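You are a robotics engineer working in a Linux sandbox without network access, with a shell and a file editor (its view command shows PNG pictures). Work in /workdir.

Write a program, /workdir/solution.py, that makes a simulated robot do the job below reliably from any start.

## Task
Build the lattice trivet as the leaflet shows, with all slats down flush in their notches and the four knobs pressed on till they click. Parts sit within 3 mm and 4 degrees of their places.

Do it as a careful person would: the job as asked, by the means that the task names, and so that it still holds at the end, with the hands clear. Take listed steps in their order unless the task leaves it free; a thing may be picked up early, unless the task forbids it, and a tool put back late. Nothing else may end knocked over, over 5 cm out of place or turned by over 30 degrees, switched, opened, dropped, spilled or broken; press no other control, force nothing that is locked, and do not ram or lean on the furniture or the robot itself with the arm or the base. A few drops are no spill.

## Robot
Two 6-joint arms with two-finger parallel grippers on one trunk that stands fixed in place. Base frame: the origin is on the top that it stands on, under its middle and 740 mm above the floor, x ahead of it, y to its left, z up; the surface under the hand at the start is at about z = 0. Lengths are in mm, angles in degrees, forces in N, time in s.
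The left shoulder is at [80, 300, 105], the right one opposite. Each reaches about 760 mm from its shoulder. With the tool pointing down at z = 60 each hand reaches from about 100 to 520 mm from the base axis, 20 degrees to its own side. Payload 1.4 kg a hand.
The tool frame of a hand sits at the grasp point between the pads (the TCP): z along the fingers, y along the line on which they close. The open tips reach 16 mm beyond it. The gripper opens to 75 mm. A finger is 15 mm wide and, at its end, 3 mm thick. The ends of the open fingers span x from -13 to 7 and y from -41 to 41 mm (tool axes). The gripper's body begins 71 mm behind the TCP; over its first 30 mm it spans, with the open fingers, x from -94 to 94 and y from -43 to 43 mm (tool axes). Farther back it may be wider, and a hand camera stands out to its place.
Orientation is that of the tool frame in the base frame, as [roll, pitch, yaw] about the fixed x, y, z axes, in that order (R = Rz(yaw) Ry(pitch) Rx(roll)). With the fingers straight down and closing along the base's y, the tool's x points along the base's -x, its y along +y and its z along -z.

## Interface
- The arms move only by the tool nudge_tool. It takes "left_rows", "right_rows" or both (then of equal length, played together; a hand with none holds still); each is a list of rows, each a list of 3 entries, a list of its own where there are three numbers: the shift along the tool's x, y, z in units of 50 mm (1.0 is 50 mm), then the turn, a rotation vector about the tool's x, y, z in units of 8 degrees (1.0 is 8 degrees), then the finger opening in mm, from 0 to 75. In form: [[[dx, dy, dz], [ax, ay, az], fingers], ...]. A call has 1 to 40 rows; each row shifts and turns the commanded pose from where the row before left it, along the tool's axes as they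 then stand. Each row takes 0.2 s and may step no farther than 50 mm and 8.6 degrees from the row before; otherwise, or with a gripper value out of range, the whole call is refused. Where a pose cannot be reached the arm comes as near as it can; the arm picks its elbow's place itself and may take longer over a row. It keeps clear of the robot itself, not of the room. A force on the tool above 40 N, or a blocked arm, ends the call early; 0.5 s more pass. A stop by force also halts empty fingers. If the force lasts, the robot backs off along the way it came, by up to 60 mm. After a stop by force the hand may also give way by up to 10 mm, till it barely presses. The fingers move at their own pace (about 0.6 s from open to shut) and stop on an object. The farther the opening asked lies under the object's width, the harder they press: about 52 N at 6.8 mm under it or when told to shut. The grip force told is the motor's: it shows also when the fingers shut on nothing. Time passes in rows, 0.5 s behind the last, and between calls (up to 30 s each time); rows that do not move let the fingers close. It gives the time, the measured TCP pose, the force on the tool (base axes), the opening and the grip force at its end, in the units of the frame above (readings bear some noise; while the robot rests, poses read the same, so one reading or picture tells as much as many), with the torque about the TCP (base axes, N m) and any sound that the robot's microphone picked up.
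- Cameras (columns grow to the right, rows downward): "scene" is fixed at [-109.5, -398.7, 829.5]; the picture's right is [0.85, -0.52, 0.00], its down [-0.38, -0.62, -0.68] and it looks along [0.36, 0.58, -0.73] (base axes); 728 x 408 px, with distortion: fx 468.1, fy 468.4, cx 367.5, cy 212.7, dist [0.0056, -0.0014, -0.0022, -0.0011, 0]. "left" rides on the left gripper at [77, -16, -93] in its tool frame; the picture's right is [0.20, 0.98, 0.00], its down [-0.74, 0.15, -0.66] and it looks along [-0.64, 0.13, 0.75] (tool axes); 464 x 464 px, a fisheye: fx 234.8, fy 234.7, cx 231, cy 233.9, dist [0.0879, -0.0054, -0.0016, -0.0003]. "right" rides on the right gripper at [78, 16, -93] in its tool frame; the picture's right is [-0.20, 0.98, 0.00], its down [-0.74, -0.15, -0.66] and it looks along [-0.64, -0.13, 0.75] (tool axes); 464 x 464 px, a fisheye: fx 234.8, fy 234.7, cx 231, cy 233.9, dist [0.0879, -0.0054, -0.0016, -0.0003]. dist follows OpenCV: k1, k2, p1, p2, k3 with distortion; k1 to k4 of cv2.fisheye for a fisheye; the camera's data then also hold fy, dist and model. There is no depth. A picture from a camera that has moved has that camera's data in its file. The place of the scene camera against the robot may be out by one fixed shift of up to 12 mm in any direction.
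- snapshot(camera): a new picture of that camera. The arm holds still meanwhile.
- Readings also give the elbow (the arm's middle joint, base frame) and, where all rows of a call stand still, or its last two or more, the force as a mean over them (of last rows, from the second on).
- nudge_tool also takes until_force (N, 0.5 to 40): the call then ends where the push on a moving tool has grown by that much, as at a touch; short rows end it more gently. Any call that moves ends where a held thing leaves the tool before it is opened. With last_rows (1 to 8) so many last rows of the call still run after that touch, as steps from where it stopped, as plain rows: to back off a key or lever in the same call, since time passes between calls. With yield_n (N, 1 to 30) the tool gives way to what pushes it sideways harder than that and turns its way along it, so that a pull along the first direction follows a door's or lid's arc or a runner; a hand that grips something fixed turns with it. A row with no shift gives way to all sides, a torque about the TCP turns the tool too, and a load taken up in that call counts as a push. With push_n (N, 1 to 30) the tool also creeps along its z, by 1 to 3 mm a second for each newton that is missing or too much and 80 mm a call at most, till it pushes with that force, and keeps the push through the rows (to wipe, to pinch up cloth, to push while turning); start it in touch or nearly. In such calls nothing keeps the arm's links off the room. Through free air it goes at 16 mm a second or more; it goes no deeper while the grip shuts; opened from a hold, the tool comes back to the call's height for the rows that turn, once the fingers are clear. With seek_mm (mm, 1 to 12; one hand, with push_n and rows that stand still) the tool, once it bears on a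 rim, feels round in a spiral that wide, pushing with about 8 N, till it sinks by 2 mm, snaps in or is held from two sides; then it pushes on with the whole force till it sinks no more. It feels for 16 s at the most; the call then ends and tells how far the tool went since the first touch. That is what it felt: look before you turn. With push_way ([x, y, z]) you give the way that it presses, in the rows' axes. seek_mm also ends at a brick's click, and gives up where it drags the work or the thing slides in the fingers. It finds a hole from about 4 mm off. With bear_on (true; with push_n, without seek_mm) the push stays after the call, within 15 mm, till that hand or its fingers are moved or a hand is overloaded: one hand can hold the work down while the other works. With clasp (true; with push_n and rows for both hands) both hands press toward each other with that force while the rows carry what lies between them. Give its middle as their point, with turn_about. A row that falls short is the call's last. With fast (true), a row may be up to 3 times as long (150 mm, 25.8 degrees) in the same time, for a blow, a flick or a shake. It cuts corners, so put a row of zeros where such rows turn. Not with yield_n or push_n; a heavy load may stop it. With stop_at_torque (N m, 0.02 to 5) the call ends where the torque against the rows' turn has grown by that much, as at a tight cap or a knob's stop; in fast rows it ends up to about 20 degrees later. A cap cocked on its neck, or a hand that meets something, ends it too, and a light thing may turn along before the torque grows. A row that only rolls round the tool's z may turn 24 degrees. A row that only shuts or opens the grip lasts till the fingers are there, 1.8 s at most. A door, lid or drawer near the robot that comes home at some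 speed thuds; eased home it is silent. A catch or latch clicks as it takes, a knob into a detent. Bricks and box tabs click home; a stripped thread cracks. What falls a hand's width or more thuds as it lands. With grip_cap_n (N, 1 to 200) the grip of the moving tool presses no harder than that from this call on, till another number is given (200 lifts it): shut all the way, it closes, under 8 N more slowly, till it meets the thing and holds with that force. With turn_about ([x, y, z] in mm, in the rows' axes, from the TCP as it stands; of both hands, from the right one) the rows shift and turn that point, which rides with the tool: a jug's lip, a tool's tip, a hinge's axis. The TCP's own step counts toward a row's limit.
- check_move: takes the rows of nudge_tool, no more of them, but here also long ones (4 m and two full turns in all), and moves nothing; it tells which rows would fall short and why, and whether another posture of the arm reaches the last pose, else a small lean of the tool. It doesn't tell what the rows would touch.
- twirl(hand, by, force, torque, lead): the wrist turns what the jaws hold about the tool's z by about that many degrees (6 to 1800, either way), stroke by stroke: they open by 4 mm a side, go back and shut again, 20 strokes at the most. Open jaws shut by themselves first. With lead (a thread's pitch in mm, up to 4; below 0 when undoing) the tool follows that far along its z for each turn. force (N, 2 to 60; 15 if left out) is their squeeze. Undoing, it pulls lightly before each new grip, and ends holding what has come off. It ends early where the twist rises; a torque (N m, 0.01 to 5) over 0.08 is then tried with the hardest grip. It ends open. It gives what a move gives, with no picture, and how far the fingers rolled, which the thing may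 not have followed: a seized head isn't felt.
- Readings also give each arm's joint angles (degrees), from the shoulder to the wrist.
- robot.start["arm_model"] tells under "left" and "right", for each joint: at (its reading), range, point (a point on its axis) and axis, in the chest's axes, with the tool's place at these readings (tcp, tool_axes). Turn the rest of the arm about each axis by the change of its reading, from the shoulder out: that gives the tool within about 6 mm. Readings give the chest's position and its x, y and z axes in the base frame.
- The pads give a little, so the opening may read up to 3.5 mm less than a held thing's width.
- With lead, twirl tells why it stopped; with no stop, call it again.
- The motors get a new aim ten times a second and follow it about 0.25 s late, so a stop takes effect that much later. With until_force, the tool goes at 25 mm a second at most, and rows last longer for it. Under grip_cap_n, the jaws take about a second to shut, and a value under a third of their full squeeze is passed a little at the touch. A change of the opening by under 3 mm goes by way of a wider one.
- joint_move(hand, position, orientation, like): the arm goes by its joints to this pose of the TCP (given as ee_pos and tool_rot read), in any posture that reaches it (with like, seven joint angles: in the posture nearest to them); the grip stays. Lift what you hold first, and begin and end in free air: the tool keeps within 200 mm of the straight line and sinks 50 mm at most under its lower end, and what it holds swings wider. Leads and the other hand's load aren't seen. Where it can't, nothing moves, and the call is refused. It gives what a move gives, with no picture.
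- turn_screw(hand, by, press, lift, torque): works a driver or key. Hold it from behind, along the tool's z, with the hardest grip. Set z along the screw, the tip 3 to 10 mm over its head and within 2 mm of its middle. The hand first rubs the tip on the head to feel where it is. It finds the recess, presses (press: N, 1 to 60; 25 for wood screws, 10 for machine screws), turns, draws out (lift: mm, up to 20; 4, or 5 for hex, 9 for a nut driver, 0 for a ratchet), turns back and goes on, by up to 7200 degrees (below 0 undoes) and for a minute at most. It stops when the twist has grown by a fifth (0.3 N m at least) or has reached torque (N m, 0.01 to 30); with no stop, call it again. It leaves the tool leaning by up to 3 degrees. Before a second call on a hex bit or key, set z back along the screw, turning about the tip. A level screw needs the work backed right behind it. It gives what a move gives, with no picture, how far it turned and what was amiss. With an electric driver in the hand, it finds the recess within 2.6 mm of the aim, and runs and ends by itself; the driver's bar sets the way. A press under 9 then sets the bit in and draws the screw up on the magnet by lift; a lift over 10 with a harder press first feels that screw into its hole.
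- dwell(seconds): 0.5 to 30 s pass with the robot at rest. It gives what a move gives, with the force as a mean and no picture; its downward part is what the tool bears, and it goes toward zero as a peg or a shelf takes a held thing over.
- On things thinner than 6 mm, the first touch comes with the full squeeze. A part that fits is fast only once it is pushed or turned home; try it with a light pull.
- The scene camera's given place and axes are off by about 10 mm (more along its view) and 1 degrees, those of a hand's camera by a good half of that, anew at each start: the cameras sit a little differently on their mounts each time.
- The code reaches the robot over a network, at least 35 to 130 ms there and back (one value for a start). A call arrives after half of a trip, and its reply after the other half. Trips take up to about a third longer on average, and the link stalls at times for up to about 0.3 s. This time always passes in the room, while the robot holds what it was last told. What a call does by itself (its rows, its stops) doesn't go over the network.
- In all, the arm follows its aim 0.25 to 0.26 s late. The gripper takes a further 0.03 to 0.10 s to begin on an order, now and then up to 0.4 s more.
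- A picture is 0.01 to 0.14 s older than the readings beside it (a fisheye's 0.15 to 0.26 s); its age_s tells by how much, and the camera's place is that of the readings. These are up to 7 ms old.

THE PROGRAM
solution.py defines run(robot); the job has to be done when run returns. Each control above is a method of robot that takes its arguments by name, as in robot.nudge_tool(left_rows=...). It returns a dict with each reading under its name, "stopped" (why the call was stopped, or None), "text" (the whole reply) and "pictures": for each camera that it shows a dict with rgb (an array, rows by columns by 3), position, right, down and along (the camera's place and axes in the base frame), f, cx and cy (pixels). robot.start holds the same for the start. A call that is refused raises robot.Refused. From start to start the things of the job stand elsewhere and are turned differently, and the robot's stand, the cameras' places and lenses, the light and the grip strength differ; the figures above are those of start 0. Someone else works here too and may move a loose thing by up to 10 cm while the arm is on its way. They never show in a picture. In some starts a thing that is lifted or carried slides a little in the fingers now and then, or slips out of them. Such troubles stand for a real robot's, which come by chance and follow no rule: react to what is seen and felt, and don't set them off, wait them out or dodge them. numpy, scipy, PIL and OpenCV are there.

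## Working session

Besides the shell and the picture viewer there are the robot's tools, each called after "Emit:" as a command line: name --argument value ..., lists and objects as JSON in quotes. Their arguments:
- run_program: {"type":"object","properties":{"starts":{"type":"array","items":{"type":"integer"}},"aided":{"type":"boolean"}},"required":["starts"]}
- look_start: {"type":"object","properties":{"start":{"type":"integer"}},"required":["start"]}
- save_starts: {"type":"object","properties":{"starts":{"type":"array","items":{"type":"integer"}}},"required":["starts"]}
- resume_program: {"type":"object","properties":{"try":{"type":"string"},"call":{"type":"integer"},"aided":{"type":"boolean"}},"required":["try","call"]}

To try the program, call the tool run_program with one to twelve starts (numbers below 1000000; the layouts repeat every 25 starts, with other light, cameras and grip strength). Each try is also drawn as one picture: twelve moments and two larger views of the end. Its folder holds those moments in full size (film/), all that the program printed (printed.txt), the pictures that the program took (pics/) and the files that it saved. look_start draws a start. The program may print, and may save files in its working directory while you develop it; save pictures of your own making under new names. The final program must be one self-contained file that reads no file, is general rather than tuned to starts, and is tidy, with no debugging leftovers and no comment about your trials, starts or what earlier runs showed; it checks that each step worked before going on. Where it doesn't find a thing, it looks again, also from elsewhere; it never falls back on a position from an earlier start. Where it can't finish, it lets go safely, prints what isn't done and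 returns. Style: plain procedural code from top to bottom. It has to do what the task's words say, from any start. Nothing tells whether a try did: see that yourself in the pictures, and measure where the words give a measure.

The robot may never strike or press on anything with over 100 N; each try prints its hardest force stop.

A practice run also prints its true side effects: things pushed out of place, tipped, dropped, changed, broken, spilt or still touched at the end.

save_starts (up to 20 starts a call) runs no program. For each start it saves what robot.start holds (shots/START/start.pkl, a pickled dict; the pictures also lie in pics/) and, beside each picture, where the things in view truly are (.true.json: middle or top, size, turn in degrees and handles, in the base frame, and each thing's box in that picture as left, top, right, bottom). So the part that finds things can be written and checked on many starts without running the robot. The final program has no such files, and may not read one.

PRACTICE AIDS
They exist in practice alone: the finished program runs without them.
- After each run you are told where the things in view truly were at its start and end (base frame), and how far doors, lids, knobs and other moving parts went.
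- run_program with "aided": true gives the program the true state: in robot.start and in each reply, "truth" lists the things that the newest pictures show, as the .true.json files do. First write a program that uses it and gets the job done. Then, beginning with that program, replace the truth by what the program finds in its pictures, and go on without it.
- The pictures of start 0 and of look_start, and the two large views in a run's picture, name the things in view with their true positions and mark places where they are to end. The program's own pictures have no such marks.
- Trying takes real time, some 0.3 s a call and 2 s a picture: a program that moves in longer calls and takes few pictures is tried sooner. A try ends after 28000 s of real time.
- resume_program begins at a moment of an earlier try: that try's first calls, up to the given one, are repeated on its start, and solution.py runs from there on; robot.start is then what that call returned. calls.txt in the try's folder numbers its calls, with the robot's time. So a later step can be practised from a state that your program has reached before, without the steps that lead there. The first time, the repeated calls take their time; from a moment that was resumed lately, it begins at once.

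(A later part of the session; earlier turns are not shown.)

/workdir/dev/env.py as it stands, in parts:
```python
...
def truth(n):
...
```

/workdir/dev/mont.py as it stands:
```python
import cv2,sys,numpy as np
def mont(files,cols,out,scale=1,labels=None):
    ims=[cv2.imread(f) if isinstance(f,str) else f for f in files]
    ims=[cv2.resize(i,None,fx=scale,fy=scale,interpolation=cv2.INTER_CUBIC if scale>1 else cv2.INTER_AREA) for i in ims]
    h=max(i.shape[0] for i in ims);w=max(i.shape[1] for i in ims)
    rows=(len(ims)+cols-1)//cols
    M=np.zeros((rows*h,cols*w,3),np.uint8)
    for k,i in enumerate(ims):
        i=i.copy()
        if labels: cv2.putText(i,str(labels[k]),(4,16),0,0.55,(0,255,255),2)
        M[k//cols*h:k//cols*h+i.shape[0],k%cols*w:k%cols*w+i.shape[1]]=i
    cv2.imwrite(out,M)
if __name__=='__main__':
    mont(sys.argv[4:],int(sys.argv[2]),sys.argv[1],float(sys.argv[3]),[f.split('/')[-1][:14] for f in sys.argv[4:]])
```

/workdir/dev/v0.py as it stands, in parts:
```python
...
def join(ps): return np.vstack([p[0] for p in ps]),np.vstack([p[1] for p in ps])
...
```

```bash
cd /workdir; cat dev/p3_see.py dev/p4_move.py
```

```text
# ---------------------------------------------------------------- shapes

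def notched_bar(length, width, height, notches, floor):
    """Edges and solid boxes (low corner, high corner) of a bar along x whose notches open upwards."""
    half, lip = NOTCH_WIDTH / 2, height - CHAMFER
    outline = [(-length / 2, 0), (-length / 2, height)]
    for x in notches:
        outline += [(x - half - CHAMFER, height), (x - half, lip), (x - half, floor),
                    (x + half, floor), (x + half, lip), (x + half + CHAMFER, height)]
    outline += [(length / 2, height), (length / 2, 0)]
    edges = []
    for (x0, z0), (x1, z1) in zip(outline, outline[1:] + outline[:1]):
        edges += [[[x0, y, z0], [x1, y, z1]] for y in (-width / 2, width / 2)]
        edges += [[[x0, -width / 2, z0], [x0, width / 2, z0]]] * (z0 != lip)
    teeth = zip([-length / 2, *(notches + half)], [*(notches - half), length / 2])
    boxes = [[[a, -width / 2, 0], [b, width / 2, height]] for a, b in teeth]
    return {'edges': np.array(edges), 'boxes': np.array(boxes + [[[-length / 2, -width / 2, 0], [length / 2, width / 2, floor]]])}


def placed(shape, T):
    """The shape at pose T, which turns it by right angles only."""
    return {'edges': apply(T, shape['edges']), 'boxes': np.sort(apply(T, shape['boxes']), axis=1)}


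def joined(shapes):
    return {key: np.concatenate([shape[key] for shape in shapes]) for key in ('edges', 'boxes')}


def frame_shape():
    side = notched_bar(FRAME_LENGTH, RAIL_WIDTH, RAIL_HEIGHT, SHORT_SLOTS, SEAT_HEIGHT)
    end = notched_bar(FRAME_WIDTH - 2 * RAIL_WIDTH, RAIL_WIDTH, RAIL_HEIGHT, LONG_SLOTS, SEAT_HEIGHT)
    return joined([placed(side, level(0, y, 0)) for y in (PINS[0, 1], -PINS[0, 1])]
                  + [placed(end, level(x, 0, 90)) for x in (PINS[0, 0], -PINS[0, 0])])


def finger_lines(opening, side):
    """The front outer edge and the back inner edge of a finger, in the tool's axes."""
    front = np.column_stack([0 * FINGER_Z + FINGER_FRONT, side * (opening / 2 + FINGER_THICKNESS), FINGER_Z])
    return front, np.column_stack([FINGER_BACK, 0 * FINGER_Z + side * opening / 2, FINGER_Z])


def finger_shape(opening):
    lines = [line for side in (-1, 1) for line in finger_lines(opening, side)]
    edges = [[a, b] for line in lines for a, b in zip(line[:4], line[1:5])]
    return {'edges': np.array(edges), 'boxes': np.zeros((0, 2, 3))}


FRAME = frame_shape()
SHORT_SLAT = placed(notched_bar(LENGTH['pale'], SLAT_WIDTH, SLAT_HEIGHT, LONG_SLOTS, SLAT_HEIGHT / 2),
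                    pose([0, 0, SLAT_HEIGHT], [180, 0, 0]))
SHAPES = {'long': notched_bar(LENGTH['long'], SLAT_WIDTH, SLAT_HEIGHT, SHORT_SLOTS, SLAT_HEIGHT / 2),
          'pale': SHORT_SLAT, 'red': SHORT_SLAT}


def edge_points(edges, spacing):
    """Points along the edges, with the direction of the edge at each."""
    points, ways = [], []
    for a, b in edges:
        length = norm(b - a)
        count = int((length - 2) / spacing) + 1 if length > 3 else 0
        points += [a + (b - a) * (1 + (i + .5) / count * (length - 2)) / length for i in range(count)]
        ways += [(b - a) / length] * count
    return np.array(points), np.array(ways)


def hidden(points, eye, boxes):
    sight = (eye - points + 1e-9)[:, None]
    a, b = (boxes[:, 0] + .15 - points[:, None]) / sight, (boxes[:, 1] - .15 - points[:, None]) / sight
    enter, leave = np.minimum(a, b).max(2), np.maximum(a, b).min(2)
    return ((leave > enter) & (leave > 0) & (enter < 1)).any(1)


# ---------------------------------------------------------------- pictures

# log(red / green) and log(blue / green) against those of the table, and the spread of the first
COLOURS = {'table': (0, 0, .07), 'knob': (.08, .25, .07), 'pale': (.23, -.1, .06),
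           'frame': (.41, -.27, .08), 'long': (.37, .07, .08), 'red': (.82, -.02, .16)}
CHANNEL = {name: i for i, name in enumerate(COLOURS)}


def project(view, points):
    """Pixels of points given in the camera's axes."""
    k = view['dist']
    if view['model'] == 'fisheye':
        radius = norm(points[..., :2], axis=-1, keepdims=True) + 1e-9
        angle = np.minimum(np.arctan2(radius, points[..., 2:]), 1.6)
        flat = points[..., :2] / radius * angle * np.polyval([*k[3::-1], 1], angle ** 2)
    else:
        flat = points[..., :2] / np.maximum(points[..., 2:], 1)
        square = np.minimum((flat ** 2).sum(-1, keepdims=True), 2)
        tangential = np.array([k[3], k[2]])
        flat = flat * (np.polyval([k[4], k[1], k[0], 1], square) + 2 * flat @ tangential[:, None]) + square * tangential
    return flat * [view['f'], view['fy']] + [view['cx'], view['cy']]


def look_up(image, pixels):
    flat = pixels.reshape(-1, 2).astype(np.float32)
    rows = np.resize(flat, (len(flat) // 1024 + 1, 1024, 2))
    values = cv2.remap(image, rows, None, cv2.INTER_LINEAR, borderValue=0).reshape((-1,) + image.shape[2:])
    return values[:len(flat)].reshape(pixels.shape[:-1] + image.shape[2:])


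def blurred(image, sigma):
    return cv2.GaussianBlur(image.astype(np.float32), (0, 0), sigma)


def open_pixels(view, camera=None, opening=0):
    """1 where a picture shows the room, 0 at its rim and where it shows the camera's own hand."""
    mask = np.zeros(view['rgb'].shape[:2], np.uint8)
    mask[3:-3, 3:-3] = 1
    if camera is not None:
        rows, columns = np.indices(mask.shape)
        mask[np.hypot(columns - view['cx'], rows - view['cy']) > 1.1 * view['f']] = 0
        body = [[FINGER_FRONT, y * way, z] for z, way in ((-46, 1), (-250, -1)) for y in range(-90, 91, 10)]
        outlines = [np.round(project(view, apply(inv(camera), body))).astype(np.int32)]
        for side in (-1, 1):
            corners = np.vstack([*finger_lines(opening, side), [[FINGER_FRONT, side * opening / 2, TIP]]])
            outlines.append(cv2.convexHull(np.round(project(view, apply(inv(camera), corners))).astype(np.int32)))
        for outline in outlines:
            cv2.fillPoly(mask, [outline], 0)
            cv2.polylines(mask, [outline], True, 0, 5)
    return mask.astype(np.float32)


def colour_classes(view):
    """For each pixel, how well it matches each of COLOURS, and how much brighter it is than the table."""
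    light = np.log(blurred(view['rgb'], .6) + 4)
    hue = light[..., ::2] - light[..., 1:2]
    table = (view['open'] > 0) & (hue[..., 0] < .2) & (hue[..., 1] < -.1) & (light[..., 1] > 3.5)
    if table.sum() < 200:
        return np.zeros(hue.shape[:2] + (len(COLOURS),), np.float32), light[..., 1] * 0
    hue = hue - np.median(hue[table], 0)
    misses = [(((hue - middle) / [across, .1]) ** 2).sum(-1) / 2 for *middle, across in COLOURS.values()]
    match = np.exp(-np.stack(misses, -1)) * view['open'][..., None]
    return (match / (match.sum(-1, keepdims=True) + .02)).astype(np.float32), light[..., 1] - np.median(light[..., 1][table])


def pixels_and_normals(view, T, points, ways):
    pixels = project(view, apply(T, points))
    along = project(view, apply(T, points + ways)) - pixels
    length = norm(along, axis=-1, keepdims=True) + 1e-9
    return pixels, along[..., ::-1] * [-1, 1] / length, length[..., 0]


def nearest_edges(image, pixels, normals, reach):
    """How far along each normal the best colour edge lies, and how strong it is."""
    offsets = np.arange(-reach - 1, reach + 1.01, .5)
    profile = look_up(image, pixels[:, None] + normals[:, None] * offsets[:, None])
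    slope = norm(profile[:, 2:] - profile[:, :-2], axis=2)
    before, here, after = slope[:, :-2], slope[:, 1:-1], slope[:, 2:]
    offsets = offsets[2:-2]
    peaks = here * (here >= before) * (here >= after)
    best = np.arange(len(pixels)), np.argmax(peaks * np.exp(-(offsets / reach) ** 2), 1)
    fine = (before[best] - after[best]) / (before[best] - 2 * here[best] + after[best] - 1e-9)
    return offsets[best[1]] + np.clip(fine, -2, 2) / 4, peaks[best]


def fit_outline(view, outline, T, spread, reaches=(4, 3, 2, 1.5, 1.5)):
    """Draws an outline onto the picture's edges, starting at pose T in the camera's axes.

    outline(eye) gives the points that are in sight and their directions. spread tells how far the pose may be off
    along and about its own axes. Returns the pose and how many points, and which share of them, lie on an edge.
    """
    image, change = blurred(view['rgb'], .6), np.zeros(6)
    for reach in reaches:
        now = T @ pose(change[:3], change[3:])
        points, ways = outline(inv(now)[:3, 3])
        pixels, normals, length = pixels_and_normals(view, now, points, ways)
        usable = (look_up(view['open'], pixels) > .99) & (length > .2)
        if usable.sum() < 8:
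            return now, 0, 0
        points, pixels, normals = points[usable], pixels[usable], normals[usable]
        offsets, strength = nearest_edges(image, pixels, normals, reach)
        weights = np.clip((strength - 4) / 16, 0, 1)
        probes = change + np.eye(6) * .01
        moved = project(view, apply(T @ pose(probes[:, :3], probes[:, 3:]), points))
        J, step = ((moved - pixels) * normals).sum(-1).T / .01, np.zeros(6)
        prior = np.diag(1 / np.square(spread))
        for _ in range(6):
            trust = weights / (1 + ((J @ step - offsets) / (reach / 4)) ** 2)
            step = np.linalg.solve((J.T * trust) @ J + prior, (J.T * trust) @ offsets - prior @ change)
        change = change + step
    hits = (abs(J @ step - offsets) < .7) & (weights > .1)
    return T @ pose(change[:3], change[3:]), hits.sum(), hits.mean()


def outline_of(shape, cover=None, spacing=2):
    """The outline of a shape for fit_outline; cover is a further shape that hides parts of it."""
    points, ways = edge_points(shape['edges'], spacing)
    boxes = joined([shape, cover])['boxes'] if cover else shape['boxes']

    def in_sight(eye):
        seen = ~hidden(points, eye, boxes)
        return points[seen], ways[seen]
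    return in_sight


def ball_outline(eye):
    """The outline of a knob for fit_outline."""
    sight = eye - [0, 0, KNOB_RADIUS]
    ahead, sine = sight / norm(sight), KNOB_RADIUS / norm(sight)
    across = np.cross(ahead, [0, 1, 0]) / norm(np.cross(ahead, [0, 1, 0]))
    angles = np.linspace(0, 2 * np.pi, 72, endpoint=False)[:, None]
    spokes = np.cos(angles) * across + np.sin(angles) * np.cross(ahead, across)
    return KNOB_RADIUS * (spokes * np.sqrt(1 - sine ** 2) + ahead * sine + [0, 0, 1]), np.cross(ahead, spokes)


def search(score, spread, rounds=15, count=300):
    """The six numbers that score best, found by drawing ever closer around the best of each round."""
    random = np.random.default_rng(0)
    mean, cover = np.zeros(6), np.diag(np.square(spread, dtype=float))
    for done in range(rounds):
        draws = random.multivariate_normal(mean, cover, count)
        best = draws[np.argsort(-score(draws, done / rounds))[:count // 10]]
        cover = .7 * (best - mean).T @ (best - mean) / len(best) + .3 * cover
        mean = best.mean(0)
    return mean


def camera_on_hand(arm, views):
    """Where the hand's camera truly sits, from the open fingers, which stay put while the room goes by."""
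    view = dict(views[0], rgb=np.mean([view['rgb'] for view in views], 0))
    view['open'] = open_pixels(view)
    shape = finger_shape(75)
    points, ways = edge_points(shape['edges'], 4)
    shifts = grid(np.arange(-20, 21, 1.3), np.arange(-13, 14, 1.3), np.arange(-22, 21, 2))
    poses = inv(arm['given camera']) @ pose(shifts)
    pixels, normals, _ = pixels_and_normals(view, poses, points, ways)
    image = blurred(np.log(view['rgb'] + 8), 1)
    steps = norm(look_up(image, pixels + 2 * normals) - look_up(image, pixels - 2 * normals), axis=-1)
    T, _, share = fit_outline(view, outline_of(shape, spacing=1), poses[np.argmax(np.sqrt(steps).sum(1))],
                              [5, 5, 5, .6, .6, .6], (3, 2, 2, 1.5, 1.5))
    return inv(T), share


# ---------------------------------------------------------------- moving

def send(cell, arm, angles):
    """Plays one row for each set of motor angles."""
    aims = tool_pose(arm, np.array(angles))
    steps = gap(inv(np.concatenate([[arm['aim']], aims[:-1]])) @ aims)
    rows = [[list(step[:3] / 50), list(step[3:] / 8), float(arm['opening'])] for step in steps]
    for first in range(0, len(rows), 40):
        reply = cell['robot'].nudge_tool(**{arm['name'] + '_rows': rows[first:first + 40]})
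        arm['aim'] = aims[first:first + 40][-1]
        take_reading(arm, reply)
        if reply['stopped']:
            arm['goal'] = arm['q']
            anchor(cell, arm)
            raise Trouble('the move was stopped: %s' % reply['stopped'])
    return reply


def anchor(cell, arm):
    """Rows are relative, so their errors add up: this ties the robot's aim to the arm's goal again."""
    angles = motor_angles(arm, arm['goal'])
    arm['aim'] = tool_pose(arm, angles)
    try:
        take_reading(arm, cell['robot'].joint_move(
            hand=arm['name'], position=list(arm['aim'][:3, 3]), like=list(np.insert(angles, 2, 0)),
            orientation=list(Rotation.from_matrix(arm['aim'][:3, :3]).as_euler('xyz', degrees=True))))
    except cell['robot'].Refused:
        pass


def follow(cell, arm, path, free=True):
    """Runs through true joint angles, leading each joint by the lag that its friction causes.

    A move through free air also teaches how large that lag is.
    """
    path = np.array(path)
    steps = np.diff(path, axis=0, prepend=[arm['goal']])
    way = np.clip(steps / .04, -1, 1)
    angles = motor_angles(arm, path)
    led = angles + way * np.where(way > 0, arm['lag'][0], arm['lag'][1])
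    arm['goal'] = path[-1]
    reply = send(cell, arm, [*led, led[-1], led[-1], led[-1], angles[-1]])
    if free:
        short = np.clip((angles[-1] - arm['read q']) * way[-1], -1, 1) * (abs(steps[-4:].sum(0)) > .6)
        arm['lag'] = np.clip(arm['lag'] + .5 * short * [way[-1] > 0, way[-1] < 0], -1, 2.5)
    return reply


def eased(count):
    return np.sin(np.linspace(0, 1, count + 1)[1:] * np.pi * .9 - np.pi / 2) / 1.951 + .51256


def swing(arm, a, b):
    """Joint angles for the rows of a move from a to b by the joints."""
    poses = tool_pose(arm, np.linspace(a, b, 12))
    steps = gap(poses[1:], poses[:-1])
    count = max(norm(steps[:, :3], axis=1).max() * 11 / 22, norm(steps[:, 3:], axis=1).max() * 11 / 4, 3)
    return a + eased(int(count) + 1)[:, None] * (b - a)


def straight(arm, q, T, pace=8):
    """Joint angles for the rows of a straight move from joint angles q to tool pose T."""
    begin = tool_pose(arm, q)
    way = gap(T, begin)
    parts = np.linspace(0, 1, int(max(norm(way[:3]) / pace, norm(way[3:]) / 3, 2)) + 2)[1:, None] * way
    poses = pose(parts[:, :3] + begin[:3, 3], parts[:, 3:]) @ pose(turn=gap(begin)[3:])
    path, spare = solve(arm, poses, np.tile(q, (len(poses), 1)))
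    if spare.min() < 0:
        raise Trouble('a pose is out of reach')
    return path


def run_up(cell, arm, q):
    """Arrives at q from above with every joint sliding, which stick and slip spoil least."""
    J = pose_and_jacobian(arm, q)[1]
    ways = grid([1], [1], *[[-1, 1]] * 4) * [1.1, 1.1 + 6 / abs(J[2, 1]), 1.1, 1.1, 1.1, 1.1]
    moved = ways @ J.T
    way = ways[np.argmin(norm(moved[:, :2], axis=1) + 2 * norm(moved[:, 3:], axis=1) + moved[:, 2] / 2)]
    back = np.linspace(arm['goal'], q - way, 3)[1:]
    return follow(cell, arm, [*back, back[-1], *np.linspace(q - way, q, 5)[1:]])


def set_fingers(cell, arm, opening):
    arm['opening'] = opening
    return send(cell, arm, [motor_angles(arm, arm['goal'])] * 5)
```

```bash
cd /workdir; cat dev/p5_find.py dev/env.py dev/dbg.py dev/x_survey.py dev/t11.py
```

```text
# ---------------------------------------------------------------- finding things

CELL = 2.5
MAP = np.stack(np.meshgrid(np.arange(-100, 830, CELL), np.arange(-400, 800, CELL), SLAT_HEIGHT, indexing='ij'), -1)[:, :, 0]
SHEET = pose(turn=[0, LEAFLET_LEAN, 0])
LEAFLET_BOX = np.array([[0, -LEAFLET_WIDTH / 2, 0], [120, LEAFLET_WIDTH / 2, LEAFLET_HEIGHT]])


def make_view(picture, arm=None):
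    view = dict(picture, pose=given_camera(picture), arm=arm)
    if arm:
        view['opening'] = arm['width']
        view['read q'] = solve(arm, view['pose'] @ inv(arm['given camera']), arm['read q'])[0]
    develop(view)
    return view


def develop(view):
    """Works out what depends on the calibration."""
    arm = view['arm']
    view['open'] = open_pixels(view, arm['camera'], view['opening']) if arm else open_pixels(view)
    view['classes'], view['bright'] = colour_classes(view)
    if arm:
        view['pose'] = camera_pose(view, arm['errors'])


def camera_pose(view, errors):
    arm = view['arm']
    return tool_pose(arm, view['read q'] + joint_errors(arm, view['read q'], errors)) @ arm['camera']


def pixels_of(view, points):
    return project(view, apply(inv(view['pose']), points))


def find_leaflet(views):
    """The pose of the middle of the leaflet's lower edge, x pointing behind it: white inside its rim, not outside."""
    def rim(inset):
        half, top = LEAFLET_WIDTH / 2 - inset, LEAFLET_HEIGHT - inset
        return np.vstack([grid([0], np.linspace(-half, half, 9), [inset, top]),
                          grid([0], [-half, half], np.linspace(inset, top, 6)[1:-1])])

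    def score(places, margin):
        points = apply(SHEET, np.vstack([rim(margin), rim(-margin)]))
        sunk = points[:, 2] < 0
        points[sunk] = points[sunk] * [0, 1, 0] - [margin, 0, 0]
        points = apply(pose(places * [1, 1, 0], places * [0, 0, 1]), points)
        total = 0
        for view, white in zip(views, whites):
            inner, outer = np.split(look_up(blurred(white, margin / 8), pixels_of(view, points)), 2, 1)
            total = total + (inner - outer).sum(1)
        return total

    whites = [view['classes'][..., CHANNEL['knob']] * np.clip(view['bright'] * 4 + 1.2, 0, 1) for view in views]
    places = grid(np.arange(200, 760, 24), np.arange(-400, 700, 30), np.arange(-84, 85, 7))
    places = places[np.argsort(-score(places, 22))[:12]]
    places = (places[:, None] + grid(*[np.arange(-12, 13, 6)] * 2, np.arange(-4, 5, 2))).reshape(-1, 3)
    places = places[np.argmax(score(places, 10))] + grid(*[np.arange(-8, 9, 2)] * 2, np.arange(-3, 3.1, .75))
    scores = score(places, 6)
    return level(*places[np.argmax(scores)]), scores.max()


def add_to_map(cell, view, fresh=True):
    """Lays a view onto the map, which holds the colour classes at the height of a slat's top as seen from above.

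    Steep views count most, and a fresh one outweighs the older ones.
    """
    eye, points = view['pose'][:3, 3], MAP.reshape(-1, 3)
    pixels = pixels_of(view, points)
    weight = look_up(view['open'], pixels) * np.clip((eye[2] - SLAT_HEIGHT) / norm(eye - points, axis=1), 0, 1) ** 4
    to_sheet = inv(cell['leaflet'] @ SHEET)
    on_table = eye + (points - eye) * eye[2] / (eye[2] - SLAT_HEIGHT)
    weight *= ~hidden(apply(to_sheet, on_table), (to_sheet @ view['pose'])[:3, 3], LEAFLET_BOX[None] + [[-4], [4]])
    classes = look_up(view['classes'], pixels)
    classes[:, CHANNEL['knob']] *= np.clip(look_up(view['bright'], pixels) * 2 + 2, 0, 1)
    weight = weight.reshape(MAP.shape[:2] + (1,))
    old = np.minimum(cell['weight'], .08) if fresh else cell['weight']
    cell['map'] = ((old * cell['map'] + weight * classes.reshape(cell['map'].shape)) / (old + weight + 1e-9)).astype(np.float32)
    cell['weight'] = old + weight


def clear_map(cell):
    cell['map'] = np.zeros(MAP.shape[:2] + (len(COLOURS),), np.float32)
    cell['weight'] = np.zeros(MAP.shape[:2] + (1,))


def footprint(T, half_length, half_width):
    """The cells of the map inside a rectangle."""
    local = apply(inv(level(*T[:2, 3], yaw_of(T))), MAP)
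    return (abs(local[..., 0]) < half_length) & (abs(local[..., 1]) < half_width)


def best_matches(plane, template, size, yaws):
    """For each cell of a map, the best match of template(along, across) and its yaw."""
    offsets = np.arange(-(size // CELL), size // CELL + 1) * CELL
    x, y = np.meshgrid(offsets, offsets, indexing='ij')
    best, best_yaw = np.full(plane.shape, -1.), np.zeros(plane.shape)
    for yaw in yaws:
        c, s = np.cos(np.radians(yaw)), np.sin(np.radians(yaw))
        kernel = template(abs(c * x + s * y), abs(c * y - s * x))
        match = cv2.filter2D(plane, -1, kernel / kernel.clip(0).sum(), borderType=cv2.BORDER_CONSTANT)
        best_yaw[match > best] = yaw
        best = np.maximum(best, match)
    return best, best_yaw


def find_frame(cell):
    def rails(along, across):
        outward = np.maximum(along - PINS[0, 0], across - PINS[0, 1])
        return 1.5 * (abs(outward) < 10) - .5 * (abs(outward) < 28)

    match, yaws = best_matches(cell['map'][..., CHANNEL['frame']], rails, 190, np.arange(0, 180, 4))
    best = np.unravel_index(np.argmax(match), match.shape)
    return level(*MAP[best][:2], yaws[best])


def find_parts(cell, kind):
    """The loose parts of a kind that the map shows, the plainest first."""
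    half = LENGTH[kind] / 2

    def slat(along, across):
        return 1.5 * (along < half) * (across < 6) - .5 * (along < half + 15) * (across < 16)

    def knob(along, across):
        return 1.15 * (np.hypot(along, across) < 9) - .15 * (np.hypot(along, across) < 30)

    plane = cell['map'][..., CHANNEL[kind]] - .3 * cell['map'][..., CHANNEL['table']]
    if kind == 'long':
        plane = plane + .5 * cell['map'][..., CHANNEL['frame']]
    plane[footprint(cell['frame'], FRAME_LENGTH / 2 + 3, FRAME_WIDTH / 2 + 3)] = -.3
    if kind == 'knob':
        match, yaws = best_matches(plane, knob, 30, [0])
    else:
        match, yaws = best_matches(plane, slat, half + 20, np.arange(0, 180, 2.5))
    nearby = blurred(cell['map'][..., CHANNEL['table']], 35 / CELL)
    match[nearby < .2] = 0
    parts = []
    while match.max() > .4 and len(parts) < 7:
        best = np.unravel_index(np.argmax(match), match.shape)
        T = level(*MAP[best][:2], yaws[best])
        spine = apply(T, grid(np.linspace(-half, half, 20), [0], [0]))
        if all(np.mean(norm(spine[:, None] - part['spine'], axis=2).min(1) < 14) < .25 for part in parts):
            parts.append({'kind': kind, 'pose': T, 'match': match[best], 'spine': spine})
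        match[footprint(T, half * .6 + 14, 16)] = 0
    return parts


def fit_colour(view, kind, T, spread, pivot):
    """Moves a pose in the camera's axes, along and about the pivot's axes, until the thing covers its colour."""
    eye = inv(T)[:3, 3]
    if kind == 'knob':
        ball, ways = ball_outline(eye)
        rim = ball - [0, 0, KNOB_RADIUS]
        inside, outside = np.vstack([ball - rim * .15, ball - rim * .5]), ball + rim * .2
    else:
        boxes = (FRAME if kind == 'frame' else SHAPES[kind])['boxes']
        far, top = boxes[:, 1].max(0), boxes[:, 1, 2].max() - .5
        step = (4, 4) if kind == 'frame' else (4, 1.5)
        points = grid(*[np.arange(-far[i] - 14.3, far[i] + 15, step[i]) for i in (0, 1)], [top])
        covered = hidden(eye + (points - eye) * eye[2] / (eye[2] - top), eye, boxes)
        inside = points[((points[:, None] > boxes[:, 0]) & (points[:, None] < boxes[:, 1])).all(2).any(1)]
        outside = points[~covered & ((abs(points[:, :2]) > far[:2] - RAIL_WIDTH - 15).any(1))]
    points, weights = apply(inv(pivot) @ T, np.vstack([inside, outside])), np.r_[[1] * len(inside), [-.5] * len(outside)]
    colour = 2 * view['classes'][..., CHANNEL[kind]] - view['open']
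    planes = [blurred(colour, sigma) for sigma in (4, 2.5, 1.2)]

    def score(draws, progress):
        moved = apply(pivot @ pose(draws[:, :3], draws[:, 3:]), points)
        return look_up(planes[int(progress * 3)], project(view, moved)) @ weights
    change = search(score, spread, count=40 * np.count_nonzero(spread))
    return pivot @ pose(change[:3], change[3:]) @ inv(pivot) @ T


def colour_share(view, kind, T):
    """Which share of a thing's top shows its colour, and which share of that top is in the picture."""
    if kind == 'knob':
        points = (ball_outline(inv(T)[:3, 3])[0] + [0, 0, KNOB_RADIUS]) / 2
    else:
        boxes = (FRAME if kind == 'frame' else SHAPES[kind])['boxes']
        tops = boxes[boxes[:, 1, 2] == boxes[:, 1, 2].max()]
        points = np.vstack([low + (high - low) * grid(np.linspace(.15, .85, max(3, int(high[0] - low[0]) // 6)), [.3, .7], [1])
                            for low, high in tops])
    pixels = project(view, apply(T, points))
    seen = look_up(view['open'], pixels)
    return look_up(view['classes'][..., CHANNEL[kind]], pixels).sum() / (seen.sum() + 1e-6), seen.mean()


def measure(view, kind, T, rough, fine, cover=None):
    """The pose of a part in a picture, or None if it isn't near T. rough and fine tell how far T may be off."""
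    T = inv(view['pose']) @ T
    if np.any(rough):
        T = fit_colour(view, kind, T, rough, T)
    outline = ball_outline if kind == 'knob' else outline_of(SHAPES[kind], cover)
    T, hits, share = fit_outline(view, outline, T, fine)
    colour, seen = colour_share(view, kind, T)
    good = hits > 12 and share > .35 and colour > .55 and seen > .15
    return view['pose'] @ T if good else None


def calibrate(arm, views, frame):
    """Fits the arm's joint errors to views of the resting frame; returns the frame's pose and how many views agree."""
    seen = []
    for view in views:
        T = inv(view['pose']) @ frame
        if look_up(view['open'], project(view, apply(T, FRAME['edges'][:, 0]))).mean() > .4:
            T = fit_colour(view, 'frame', T, [8, 8, 8, 3, 3, 3], np.eye(4))
            T, hits, share = fit_outline(view, outline_of(FRAME), T, [9, 9, 9, 3, 3, 3])
            if share > .45 and hits > 300:
                seen.append((view, T))

    def misses(x):
        place = frame @ level(*x[9:])
        gaps = [gap(camera_pose(view, x[:9]), place @ inv(T)) * [1, 1, 1, 3, 3, 3] for view, T in seen]
        return np.concatenate([*gaps, x[:9] / [1, 2, 2, 2, 2, 2, 1.5, 1.5, 1.5], x[9:] / 20])
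    best = least_squares(misses, np.r_[arm['errors'], 0, 0, 0], loss='soft_l1', f_scale=2)
    arm['errors'] = best.x[:9]
    for view in views:
        view['pose'] = camera_pose(view, arm['errors'])
    return frame @ level(*best.x[9:]), len(seen), best.fun


import sys,glob,json,pickle,time; sys.path.insert(0,'dev')
for f in sorted(glob.glob('dev/p[0-9]_*.py')): exec(compile(open(f).read(),f,'exec'),globals())
from mont import mont
np.set_printoptions(precision=2, suppress=True, linewidth=200)
def draw(view,uv,scale=2,col=(0,255,255),im=None):
    if im is None: im=cv2.resize(np.ascontiguousarray(view['rgb'][...,::-1]).astype(np.uint8),None,fx=scale,fy=scale,interpolation=cv2.INTER_CUBIC)
    for u,v in np.reshape(uv,(-1,2)):
        x,y=int(round((u+.5)*scale-.5)),int(round((v+.5)*scale-.5))
        if 0<=x<im.shape[1] and 0<=y<im.shape[0]: im[y,x]=col; im[y,min(x+1,im.shape[1]-1)]=col
    return im
def truth(n):
    th={}
    for k in (n%25,n%25+25):
        for f in glob.glob('shots/%d/pics/*.true.json'%k):
            for t in json.load(open(f))['things']: th[(t['name'],tuple(t['centre']))]=t
    for d in glob.glob('runs/011_start*'):
        if int(d.split('start')[1])%25==n%25:
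            for tag,e in pickle.load(open(d+'/log.pkl','rb'))[:9]:
                for t in (e.get('truth') or []): th[(t['name'],tuple(t['centre']))]=t
    return list(th.values())


# ================================================================ practice only
import pickle, traceback, time
np.set_printoptions(precision=2, suppress=True, linewidth=200)
LOG = []


def note(tag, **kw):
    import copy
    LOG.append((tag, copy.deepcopy(kw)))


def save_log():
    pickle.dump(LOG, open('log.pkl', 'wb'))
def run(robot):
    try: main(robot)
    finally: save_log()
def main(robot):
    s=robot.start; note('start',s=s)
    cell={'robot':robot}; A={h:make_arm(s,h) for h in('left','right')}
    def go(arm,T,pic=True):
        q,sp=solve(arm,T); assert sp>0,(T,q)
        r=follow(cell,arm,swing(arm,arm['goal'],q)); print(arm['name'],gap(arm['pose'],T),arm['q']-q)
        if pic:
            p=robot.snapshot(camera=arm['name']); note('pic',arm=arm['name'],pic=p['pictures'][arm['name']],q=arm['read q'],width=arm['width'],truth=p.get('truth'))
    L,R=A['left'],A['right']
    go(L,polar_pose(L,bearing(L,L['pose'][:3,3]),285,150),False)
    for az in(-70,-45,-20,10,40,70,100):
        go(L,polar_pose(L,az,285,150))
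    p=robot.snapshot(camera='scene'); note('pic',arm='scene',pic=p['pictures']['scene'],truth=p.get('truth'))
    F=np.array([t for t in s['truth'] if t['name']=='trivet frame'][0]['centre'])
    for az,r in((20,285),(50,285),(bearing(R,F)+3,380)):
        go(R,polar_pose(R,az,r,150))
    R['opening']=12; go(R,polar_pose(R,bearing(R,F)-3,370,110,30))
    R['opening']=75; follow(cell,R,swing(R,R['goal'],R['rest']))
    az=bearing(L,F); r=np.clip(distance(L,F)+20,230,300)
    go(L,polar_pose(L,az,285,150),False)
    for g,roll,z in((75,-70,90),(12,0,80),(30,70,90)):
        L['opening']=g; go(L,polar_pose(L,az,r,z,roll))
    anchor(cell,L)
    for k in range(5):
        q=L['goal']+np.random.default_rng(k).uniform(-.3,.3,6); run_up(cell,L,q); print('runup',gap(L['pose'],tool_pose(L,q)),L['q']-q)
    for k in range(3):
        run_up(cell,L,q); a=L['pose']; T=pose([0,0,-20])@tool_pose(L,q); follow(cell,L,straight(L,q,T,4)); print('down',gap(L['pose'],T),gap(L['pose'],a))
    print(L['lag'])
exec(open('dev/env.py').read())
def map_image(cell,parts=()):
    im=(cell['map']@np.array([[60,90,60],[255,255,255],[0,255,255],[0,128,255],[255,0,0],[0,0,255]],np.float32)).astype(np.uint8)
    for p in parts:
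        a,b=[tuple(int(v) for v in np.round((x[:2]-MAP[0,0,:2])/CELL)[::-1]) for x in p['spine'][[0,-1]]]
        cv2.line(im,a,b,(255,0,255),1); cv2.circle(im,a,2,(0,0,0),-1); cv2.circle(im,b,2,(0,0,0),-1)
    return np.ascontiguousarray(im[::-1,::-1])
if __name__=='__main__':
  out=pickle.load(open('dev/cal.pkl','rb')); ims=[]
  for n,(cell,A,V) in out.items():
    t=time.time(); clear_map(cell)
    for v in V: add_to_map(cell,v,False)
    t1=time.time(); parts=[p for k in COUNT for p in find_parts(cell,k)]
    print(n,round(t1-t,1),round(time.time()-t1,1),' '.join('%s%.2f'%(p['kind'][0],p['match']) for p in parts))
    ims.append(map_image(cell,parts))
  mont(ims,4,'dev/a.png',1.0)
```

View /workdir/start0/pics/000_scene.png

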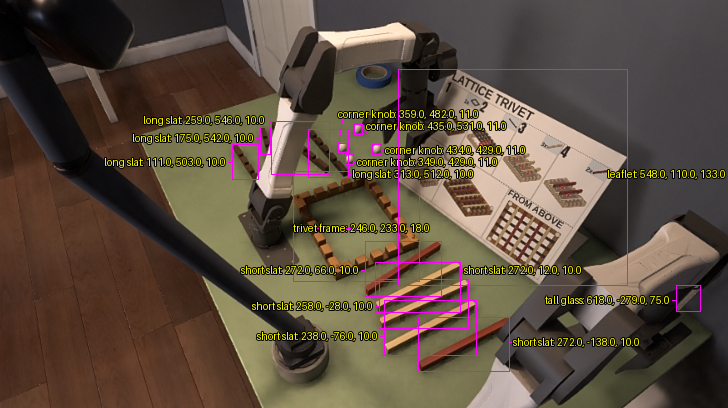

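View /workdir/dev/a.png

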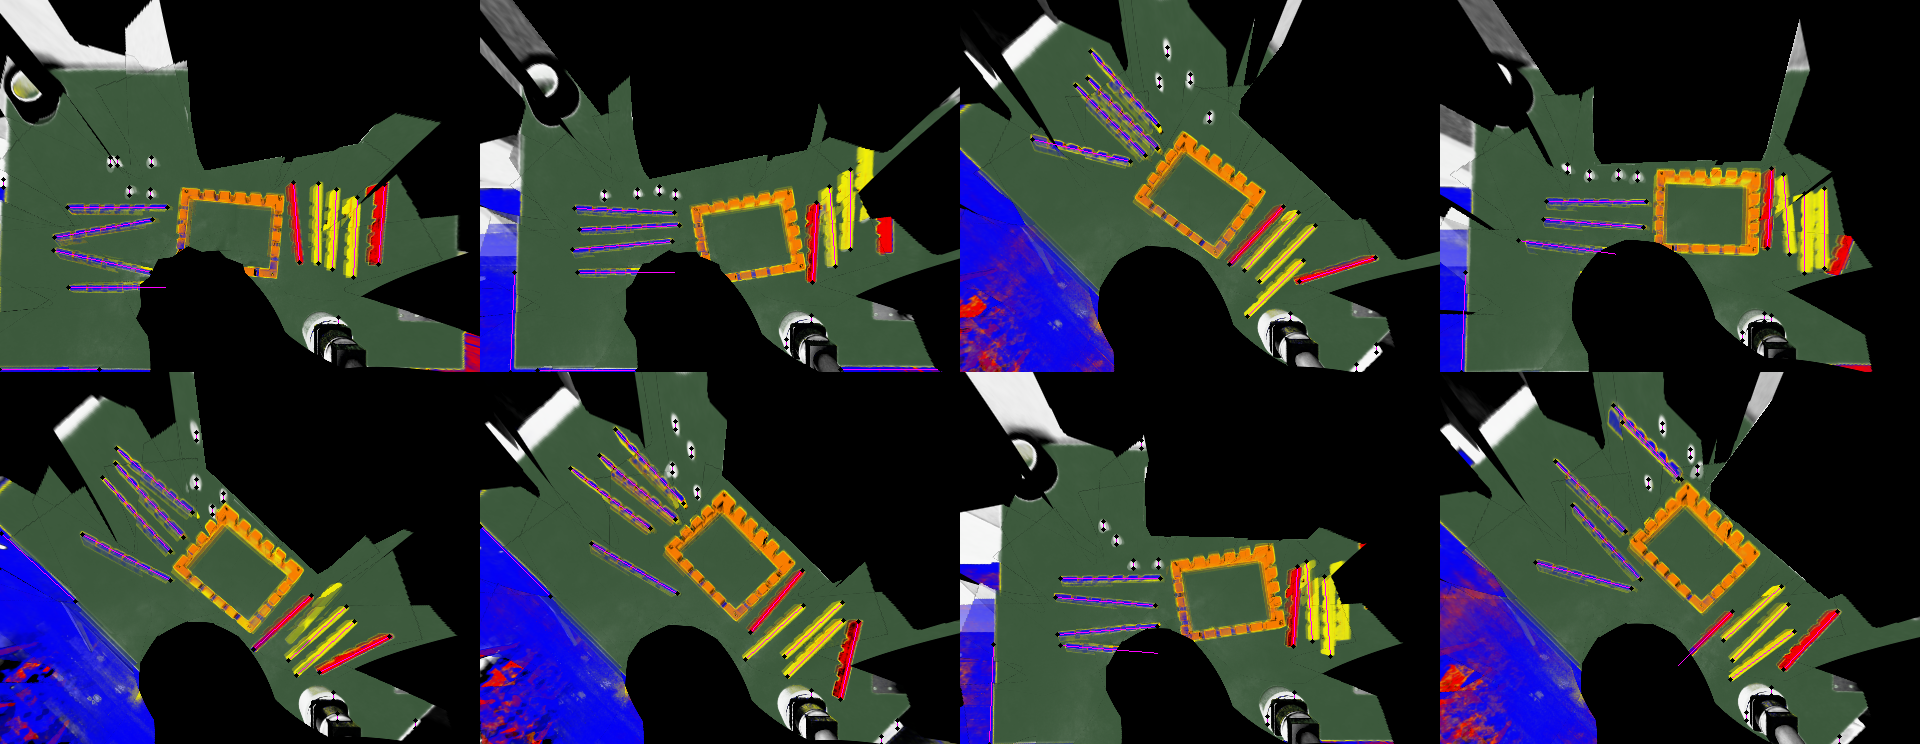

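```bash
cd /workdir; cat dev/lay.py dev/mont.py dev/plot.py; python3 -c "
import json
d=json.load(open('shots/0/pics/000_scene.true.json'))
print(d.keys())
for t in d['things']: print(t)
"; ls runs; ls runs/011_start0 runs/011_start0/film
```

```text
import json,pickle,numpy as np
for i in range(40):
    th={}
    for c in ['scene','left','right']:
        for t in json.load(open(f'shots/{i}/pics/000_{c}.true.json'))['things']:
            th[(t['name'],tuple(t['centre']))]=t
    s=pickle.load(open(f'shots/{i}/start.pkl','rb'))
    if i<25:
      print(i,'L',s['left_ee_pos'],'R',s['right_ee_pos'],'cam',s['pictures']['scene']['position'])
      for n in ['trivet frame','long slat','short slat','corner knob','leaflet','tall glass']:
        print('   ',n[:5],' '.join('(%d,%d,%d)'%(t['centre'][0],t['centre'][1],t['yaw']) for k,t in th.items() if k[0]==n),end=' ' if n in('trivet frame','corner knob','leaflet') else '\n')
import cv2,sys,numpy as np
def mont(files,cols,out,scale=1,labels=None):
    ims=[cv2.imread(f) if isinstance(f,str) else f for f in files]
    ims=[cv2.resize(i,None,fx=scale,fy=scale,interpolation=cv2.INTER_CUBIC if scale>1 else cv2.INTER_AREA) for i in ims]
    h=max(i.shape[0] for i in ims);w=max(i.shape[1] for i in ims)
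    rows=(len(ims)+cols-1)//cols
    M=np.zeros((rows*h,cols*w,3),np.uint8)
    for k,i in enumerate(ims):
        i=i.copy()
        if labels: cv2.putText(i,str(labels[k]),(4,16),0,0.55,(0,255,255),2)
        M[k//cols*h:k//cols*h+i.shape[0],k%cols*w:k%cols*w+i.shape[1]]=i
    cv2.imwrite(out,M)
if __name__=='__main__':
    mont(sys.argv[4:],int(sys.argv[2]),sys.argv[1],float(sys.argv[3]),[f.split('/')[-1][:14] for f in sys.argv[4:]])
import numpy as np,cv2
def plot(series,out=None,w=600,h=400,title='',lines=True):
    im=np.full((h,w,3),255,np.uint8); X=np.concatenate([np.asarray(s[0],float) for s in series]); Y=np.concatenate([np.asarray(s[1],float) for s in series])
    x0,x1,y0,y1=X.min(),X.max()+1e-9,Y.min(),Y.max()+1e-9
    f=lambda x,y:(int(45+(x-x0)/(x1-x0)*(w-55)),int(h-20-(y-y0)/(y1-y0)*(h-40)))
    for t in np.linspace(0,1,5):
        cv2.line(im,f(x0,y0+t*(y1-y0)),f(x1,y0+t*(y1-y0)),(220,220,220)); cv2.putText(im,'%.2f'%(y0+t*(y1-y0)),(0,f(0,y0+t*(y1-y0))[1]),0,.4,(0,0,0))
        cv2.line(im,f(x0+t*(x1-x0),y0),f(x0+t*(x1-x0),y1),(220,220,220)); cv2.putText(im,'%.2f'%(x0+t*(x1-x0)),(f(x0+t*(x1-x0),0)[0]-25,h-5),0,.4,(0,0,0))
    cols=[(200,0,0),(0,0,220),(0,150,0),(0,150,220),(180,0,180),(0,0,0),(150,150,0)]
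    for s,c in zip(series,cols):
        p=[f(x,y) for x,y in zip(*s)]
        for a in p: cv2.circle(im,a,2,c,-1)
        if lines:
            for a,b in zip(p,p[1:]): cv2.line(im,a,b,c)
    cv2.putText(im,title,(50,14),0,.5,(0,0,0))
    if out: cv2.imwrite(out,im)
    return im
dict_keys(['time_s', 'things'])
{'name': 'trivet frame', 'centre': [246.0, 233.0, 18.0], 'size': [250.0, 200.0, 36.0], 'yaw': -95.0, 'tilt': 0, 'foot_top_z': [0.0, 36.0], 'box': [293, 171, 419, 281]}
{'name': 'long slat', 'centre': [111.0, 503.0, 10.0], 'size': [250.0, 12.0, 20.0], 'yaw': -90.0, 'tilt': 0, 'foot_top_z': [0.0, 20.0], 'box': [232, 144, 258, 179]}
{'name': 'long slat', 'centre': [175.0, 542.0, 10.0], 'size': [250.0, 12.0, 20.0], 'yaw': -104.0, 'tilt': 0, 'foot_top_z': [0.0, 20.0], 'box': [260, 127, 270, 154]}
{'name': 'long slat', 'centre': [259.0, 546.0, 10.0], 'size': [250.0, 12.0, 20.0], 'yaw': -80.0, 'tilt': 0, 'foot_top_z': [0.0, 20.0], 'box': [271, 121, 329, 174]}
{'name': 'long slat', 'centre': [313.0, 512.0, 10.0], 'size': [250.0, 12.0, 20.0], 'yaw': -90.0, 'tilt': 0, 'foot_top_z': [0.0, 20.0], 'box': [308, 129, 348, 177]}
{'name': 'short slat', 'centre': [238.0, -76.0, 10.0], 'size': [200.0, 12.0, 20.0], 'yaw': -3.0, 'tilt': 0, 'foot_top_z': [0.0, 20.0], 'box': [384, 300, 476, 355]}
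{'name': 'short slat', 'centre': [272.0, 66.0, 10.0], 'size': [200.0, 12.0, 20.0], 'yaw': 6.0, 'tilt': 0, 'foot_top_z': [0.0, 20.0], 'box': [365, 241, 441, 296]}
{'name': 'short slat', 'centre': [272.0, 12.0, 10.0], 'size': [200.0, 12.0, 20.0], 'yaw': -1.0, 'tilt': 0, 'foot_top_z': [0.0, 20.0], 'box': [375, 262, 460, 312]}
{'name': 'short slat', 'centre': [272.0, -138.0, 10.0], 'size': [200.0, 12.0, 20.0], 'yaw': -4.0, 'tilt': 0, 'foot_top_z': [0.0, 20.0], 'box': [418, 317, 509, 371]}
{'name': 'short slat', 'centre': [258.0, -28.0, 10.0], 'size': [200.0, 12.0, 20.0], 'yaw': -5.0, 'tilt': 0, 'foot_top_z': [0.0, 20.0], 'box': [379, 279, 468, 328]}
{'name': 'corner knob', 'centre': [435.0, 531.0, 11.0], 'size': [22.0, 21.0, 22.0], 'yaw': 125.0, 'tilt': 0, 'foot_top_z': [0.0, 22.0], 'box': [354, 124, 362, 134]}
{'name': 'corner knob', 'centre': [434.0, 429.0, 11.0], 'size': [22.0, 21.0, 22.0], 'yaw': 57.0, 'tilt': 0, 'foot_top_z': [0.0, 22.0], 'box': [372, 144, 381, 154]}
{'name': 'corner knob', 'centre': [359.0, 482.0, 11.0], 'size': [22.0, 21.0, 22.0], 'yaw': 67.0, 'tilt': 0, 'foot_top_z': [0.0, 22.0], 'box': [338, 143, 347, 152]}
{'name': 'corner knob', 'centre': [349.0, 429.0, 11.0], 'size': [22.0, 21.0, 22.0], 'yaw': 111.0, 'tilt': 0, 'foot_top_z': [0.0, 22.0], 'box': [345, 154, 353, 164]}
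{'name': 'tall glass', 'centre': [618.0, -279.0, 75.0], 'size': [64.0, 62.0, 150.0], 'yaw': -70.0, 'tilt': 0, 'foot_top_z': [0.0, 150.0], 'box': [676, 285, 700, 311]}
{'name': 'leaflet', 'centre': [548.0, 110.0, 133.0], 'size': [420.0, 193.0, 265.0], 'yaw': -80.0, 'tilt': 0, 'foot_top_z': [0.0, 265.0], 'box': [398, 69, 627, 285]}
002_start1
004_start0
005_start0
006_start0
007_start0
008_start0
008_start22
008_start5
009_start0
010_start0
011_start0
011_start110
011_start13
011_start21
011_start22
011_start224
011_start305
011_start420
runs/011_start0:
calls.txt
film
film.png
log.pkl
pics
printed.txt
solution.py

runs/011_start0/film:
00_0s.png
01_7s.png
02_7s.png
03_13s.png
04_20s.png
05_20s.png
06_26s.png
07_26s.png
08_27s.png
09_33s.png
10_33s.png
11_33s.png
```

```bash
cd /workdir; cat > dev/t12.py <<'EOF'
exec(open('dev/env.py').read())
for n in range(25):
    th=truth(n); s=pickle.load(open('shots/%d/start.pkl'%n,'rb'))
    f=lambda nm:' '.join('%d,%d,%d'%(t['centre'][0],t['centre'][1],t['yaw']) if nm!='corner knob' else '%d,%d'%tuple(t['centre'][:2]) for t in th if t['name']==nm)
    print(n,'F',f('trivet frame'),'|L',f('long slat'),'|S',f('short slat'),'|K',f('corner knob'),'|P',f('leaflet'))
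print(s['arm_model']['left'])
print({t['name'] for n in range(25) for t in truth(n)})
EOF
python3 dev/t12.py; ls runs/004_start0/pics runs/011_start0/pics
```

```text
0 F 246,233,-95 |L 111,503,-90 175,542,-104 259,546,-80 313,512,-90 |S 238,-76,-3 272,66,6 272,12,-1 272,-138,-4 258,-28,-5 |K 435,531 434,429 359,482 349,429 |P 548,110,-80
1 F 322,195,-137 |L 394,498,-157 508,470,-126 530,378,-132 600,384,-131 |S 108,6,-43 219,68,-48 208,34,-45 170,-158,-40 214,-39,-52 |K 712,337 613,330 583,291 548,235 |P 
2 F 344,180,-132 |L 398,487,-134 481,457,-121 521,406,-137 583,384,-137 |S 140,-15,-39 243,56,-43 212,16,-41 129,-105,-60 177,3,-45 |K 683,353 672,302 612,300 528,231 |P 
3 F 235,223,-87 |L 140,540,-66 230,521,-85 278,521,-87 407,467,-86 |S 241,-68,8 266,54,1 256,10,0 153,-129,-1 280,-23,-1 |K 449,514 332,520 454,460 359,454 |P 
4 F 375,175,-137 |L 381,410,-149 517,452,-131 530,410,-134 601,403,-138 |S 70,54,-51 262,47,-48 220,17,-39 209,-154,-12 177,3,-45 |K 636,367 685,253 578,308 485,299 |P 
5 F 283,131,-81 |L 146,410,-96 196,429,-86 270,439,-96 328,423,-89 |S 269,-165,0 252,-40,-5 270,-86,2 350,-249,1 230,-127,1 |K 469,444 431,409 366,367 366,304 |P 540,119,-92
6 F 289,221,-84 |L 107,492,-74 214,512,-85 271,521,-94 327,529,-88 |S 239,-77,-3 286,52,-1 283,11,3 300,-160,-16 260,-36,1 |K 442,543 429,387 402,466 433,298 |P 
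7 F 242,227,-80 |L 72,507,-84 196,507,-108 278,522,-90 324,517,-88 |S 281,-63,-3 286,60,2 286,7,1 243,-157,35 273,-23,0 |K 373,580 366,537 368,451 367,395 |P 
8 F 254,177,-96 |L 177,462,-99 237,465,-89 280,475,-87 326,471,-88 |S 276,-112,-6 208,12,-4 264,-30,-3 265,-194,-4 273,-73,0 |K 380,504 415,380 390,424 409,311 |P 
9 F 249,136,-85 |L 171,410,-83 234,461,-88 277,428,-92 313,412,-90 |S 292,-159,-1 265,-35,9 259,-87,2 217,-231,-22 273,-123,0 |K 378,491 477,309 376,386 354,322 |P 544,45,-99
10 F 235,132,-80 |L 151,432,-91 217,448,-84 264,429,-87 307,441,-93 |S 385,-178,-3 225,-37,-3 265,-79,3 300,-224,0 309,-125,-2 |K 352,495 355,410 363,355 351,313 |P 534,200,-78
11 F 249,230,-87 |L 94,516,-103 183,506,-105 265,525,-95 317,509,-92 |S 314,-60,-4 266,66,1 218,22,6 185,-139,24 273,-23,0 |K 423,571 442,497 359,450 368,405 |P 
12 F 237,242,-93 |L 145,545,-109 220,534,-92 281,550,-91 318,515,-87 |S 266,-62,1 306,62,2 298,23,-4 200,-137,-28 238,-23,-3 |K 441,572 381,522 359,468 377,382 |P 
13 F 335,194,-127 |L 457,491,-104 531,416,-135 549,384,-136 612,381,-139 |S 103,10,-46 237,53,-43 223,15,-44 149,-149,-73 190,-23,-45 |K 728,277 642,297 646,217 546,162 |P 
14 F 244,172,-88 |L 153,467,-104 235,473,-91 269,462,-90 314,451,-95 |S 343,-119,-7 233,19,1 267,-41,1 345,-203,16 263,-74,2 |K 486,467 364,463 359,409 363,350 |P 
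15 F 242,129,-94 |L 169,415,-91 228,403,-84 269,412,-90 297,444,-90 |S 256,-173,4 293,-32,-5 236,-82,-7 267,-234,-7 259,-125,-1 |K 366,459 368,411 370,368 342,329 |P 
16 F 365,179,-133 |L 490,438,-131 390,461,-137 543,390,-144 606,357,-134 |S 217,-106,-41 256,46,-44 229,13,-47 169,-157,-57 175,9,-51 |K 684,375 638,330 581,277 557,243 |P 
17 F 242,228,-90 |L 116,527,-87 207,530,-89 255,523,-94 292,512,-90 |S 345,-62,-4 241,72,3 183,23,-5 187,-140,-18 273,-23,0 |K 384,594 412,534 330,470 331,392 |P 
18 F 245,128,-86 |L 162,442,-96 219,427,-93 266,436,-90 302,439,-90 |S 304,-176,2 273,-38,5 290,-90,-1 175,-225,0 308,-131,-6 |K 382,482 406,401 352,360 401,281 |P 
19 F 271,173,-95 |L 132,462,-87 199,466,-86 271,465,-86 326,498,-90 |S 336,-117,-3 258,1,2 279,-43,-2 269,-180,-18 314,-80,3 |K 400,545 414,383 374,424 439,342 |P 
20 F 387,161,-135 |L 325,434,-107 411,380,-138 527,420,-135 670,280,-135 |S 123,-7,-53 159,140,-47 228,15,-49 160,-129,-43 179,-2,-45 |K 716,241 643,168 601,145 568,278 |P 
21 F 296,124,-92 |L 149,314,-87 210,448,-98 271,403,-95 328,397,-91 |S 253,-165,1 307,-34,-4 291,-80,5 229,-236,-22 244,-128,-1 |K 415,478 399,416 401,342 394,295 |P 540,188,-89
22 F 343,202,-131 |L 380,481,-118 527,424,-137 485,455,-137 575,408,-129 |S 147,-14,-48 210,93,-48 234,10,-43 132,-89,-63 185,6,-49 |K 713,313 504,268 581,308 542,239 |P 
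23 F 327,196,-140 |L 477,452,-131 507,408,-138 581,409,-135 622,269,-133 |S 185,-58,-42 204,84,-47 208,34,-45 146,-136,-28 141,36,-45 |K 659,366 497,269 577,339 552,291 |P 
24 F 372,172,-136 |L 347,410,-121 525,469,-126 552,400,-129 609,373,-137 |S 144,-40,-45 262,55,-40 184,62,-48 117,-126,-14 191,-36,-47 |K 729,310 660,270 608,316 549,254 |P 
{'at': [-55.27, 2.81, 0.0, 102.9, 75.04, 90.6, -54.64], 'range': [[-148.0, 173.0], [-88.0, 118.0], [0.0, 0.0], [2.0, 175.0], [-88.0, 88.0], [2.0, 178.0], [-118.0, 118.0]], 'point': [[60.0, 300.0, -40.9], [71.4, 316.4, 0.0], [71.4, 316.4, 0.0], [78.8, 327.1, 263.7], [222.4, 534.3, 255.1], [244.3, 565.9, 180.6], [221.3, 533.3, 145.8]], 'axis': [[0.0, 0.0, -1.0], [-0.8219, 0.5697, 0.0], [0.0, 0.0, 0.0], [-0.8219, 0.5697, 0.0], [-0.8219, 0.5697, 0.0], [0.5696, 0.8218, -0.0132], [0.0161, 0.0049, 0.9999]], 'slides': [False, False, False, False, False, False, False], 'tcp': [175.2, 532.2, 15.6], 'tool_axes': [[-0.9998, -0.0108, 0.0161], [-0.0109, 0.9999, -0.0047], [-0.0161, -0.0049, -0.9999]]}
{'corner knob', 'short slat', 'art brush', 'long slat', 'tall glass', 'trivet frame', 'leaflet'}
runs/004_start0/pics:
000_left.json
000_left.png
000_right.json
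000_right.png
000_scene.json
000_scene.png
002_left.json
002_left.png
004_left.json
004_left.png
006_left.json
006_left.png
009_left.json
009_left.png
011_left.json
011_left.png
013_left.json
013_left.png
016_left.json
016_left.png
019_left.json
019_left.png
021_left.json
021_left.png
024_left.json
024_left.png
026_left.json
026_left.png
028_left.json
028_left.png
031_left.json
031_left.png
033_left.json
033_left.png

runs/011_start0/pics:
000_left.json
000_left.png
000_right.json
000_right.png
000_scene.json
000_scene.png
004_left.json
004_left.png
006_left.json
006_left.png
009_left.json
009_left.png
011_left.json
011_left.png
014_left.json
014_left.png
016_left.json
016_left.png
019_left.json
019_left.png
020_scene.json
020_scene.png
022_right.json
022_right.png
025_right.json
025_right.png
```

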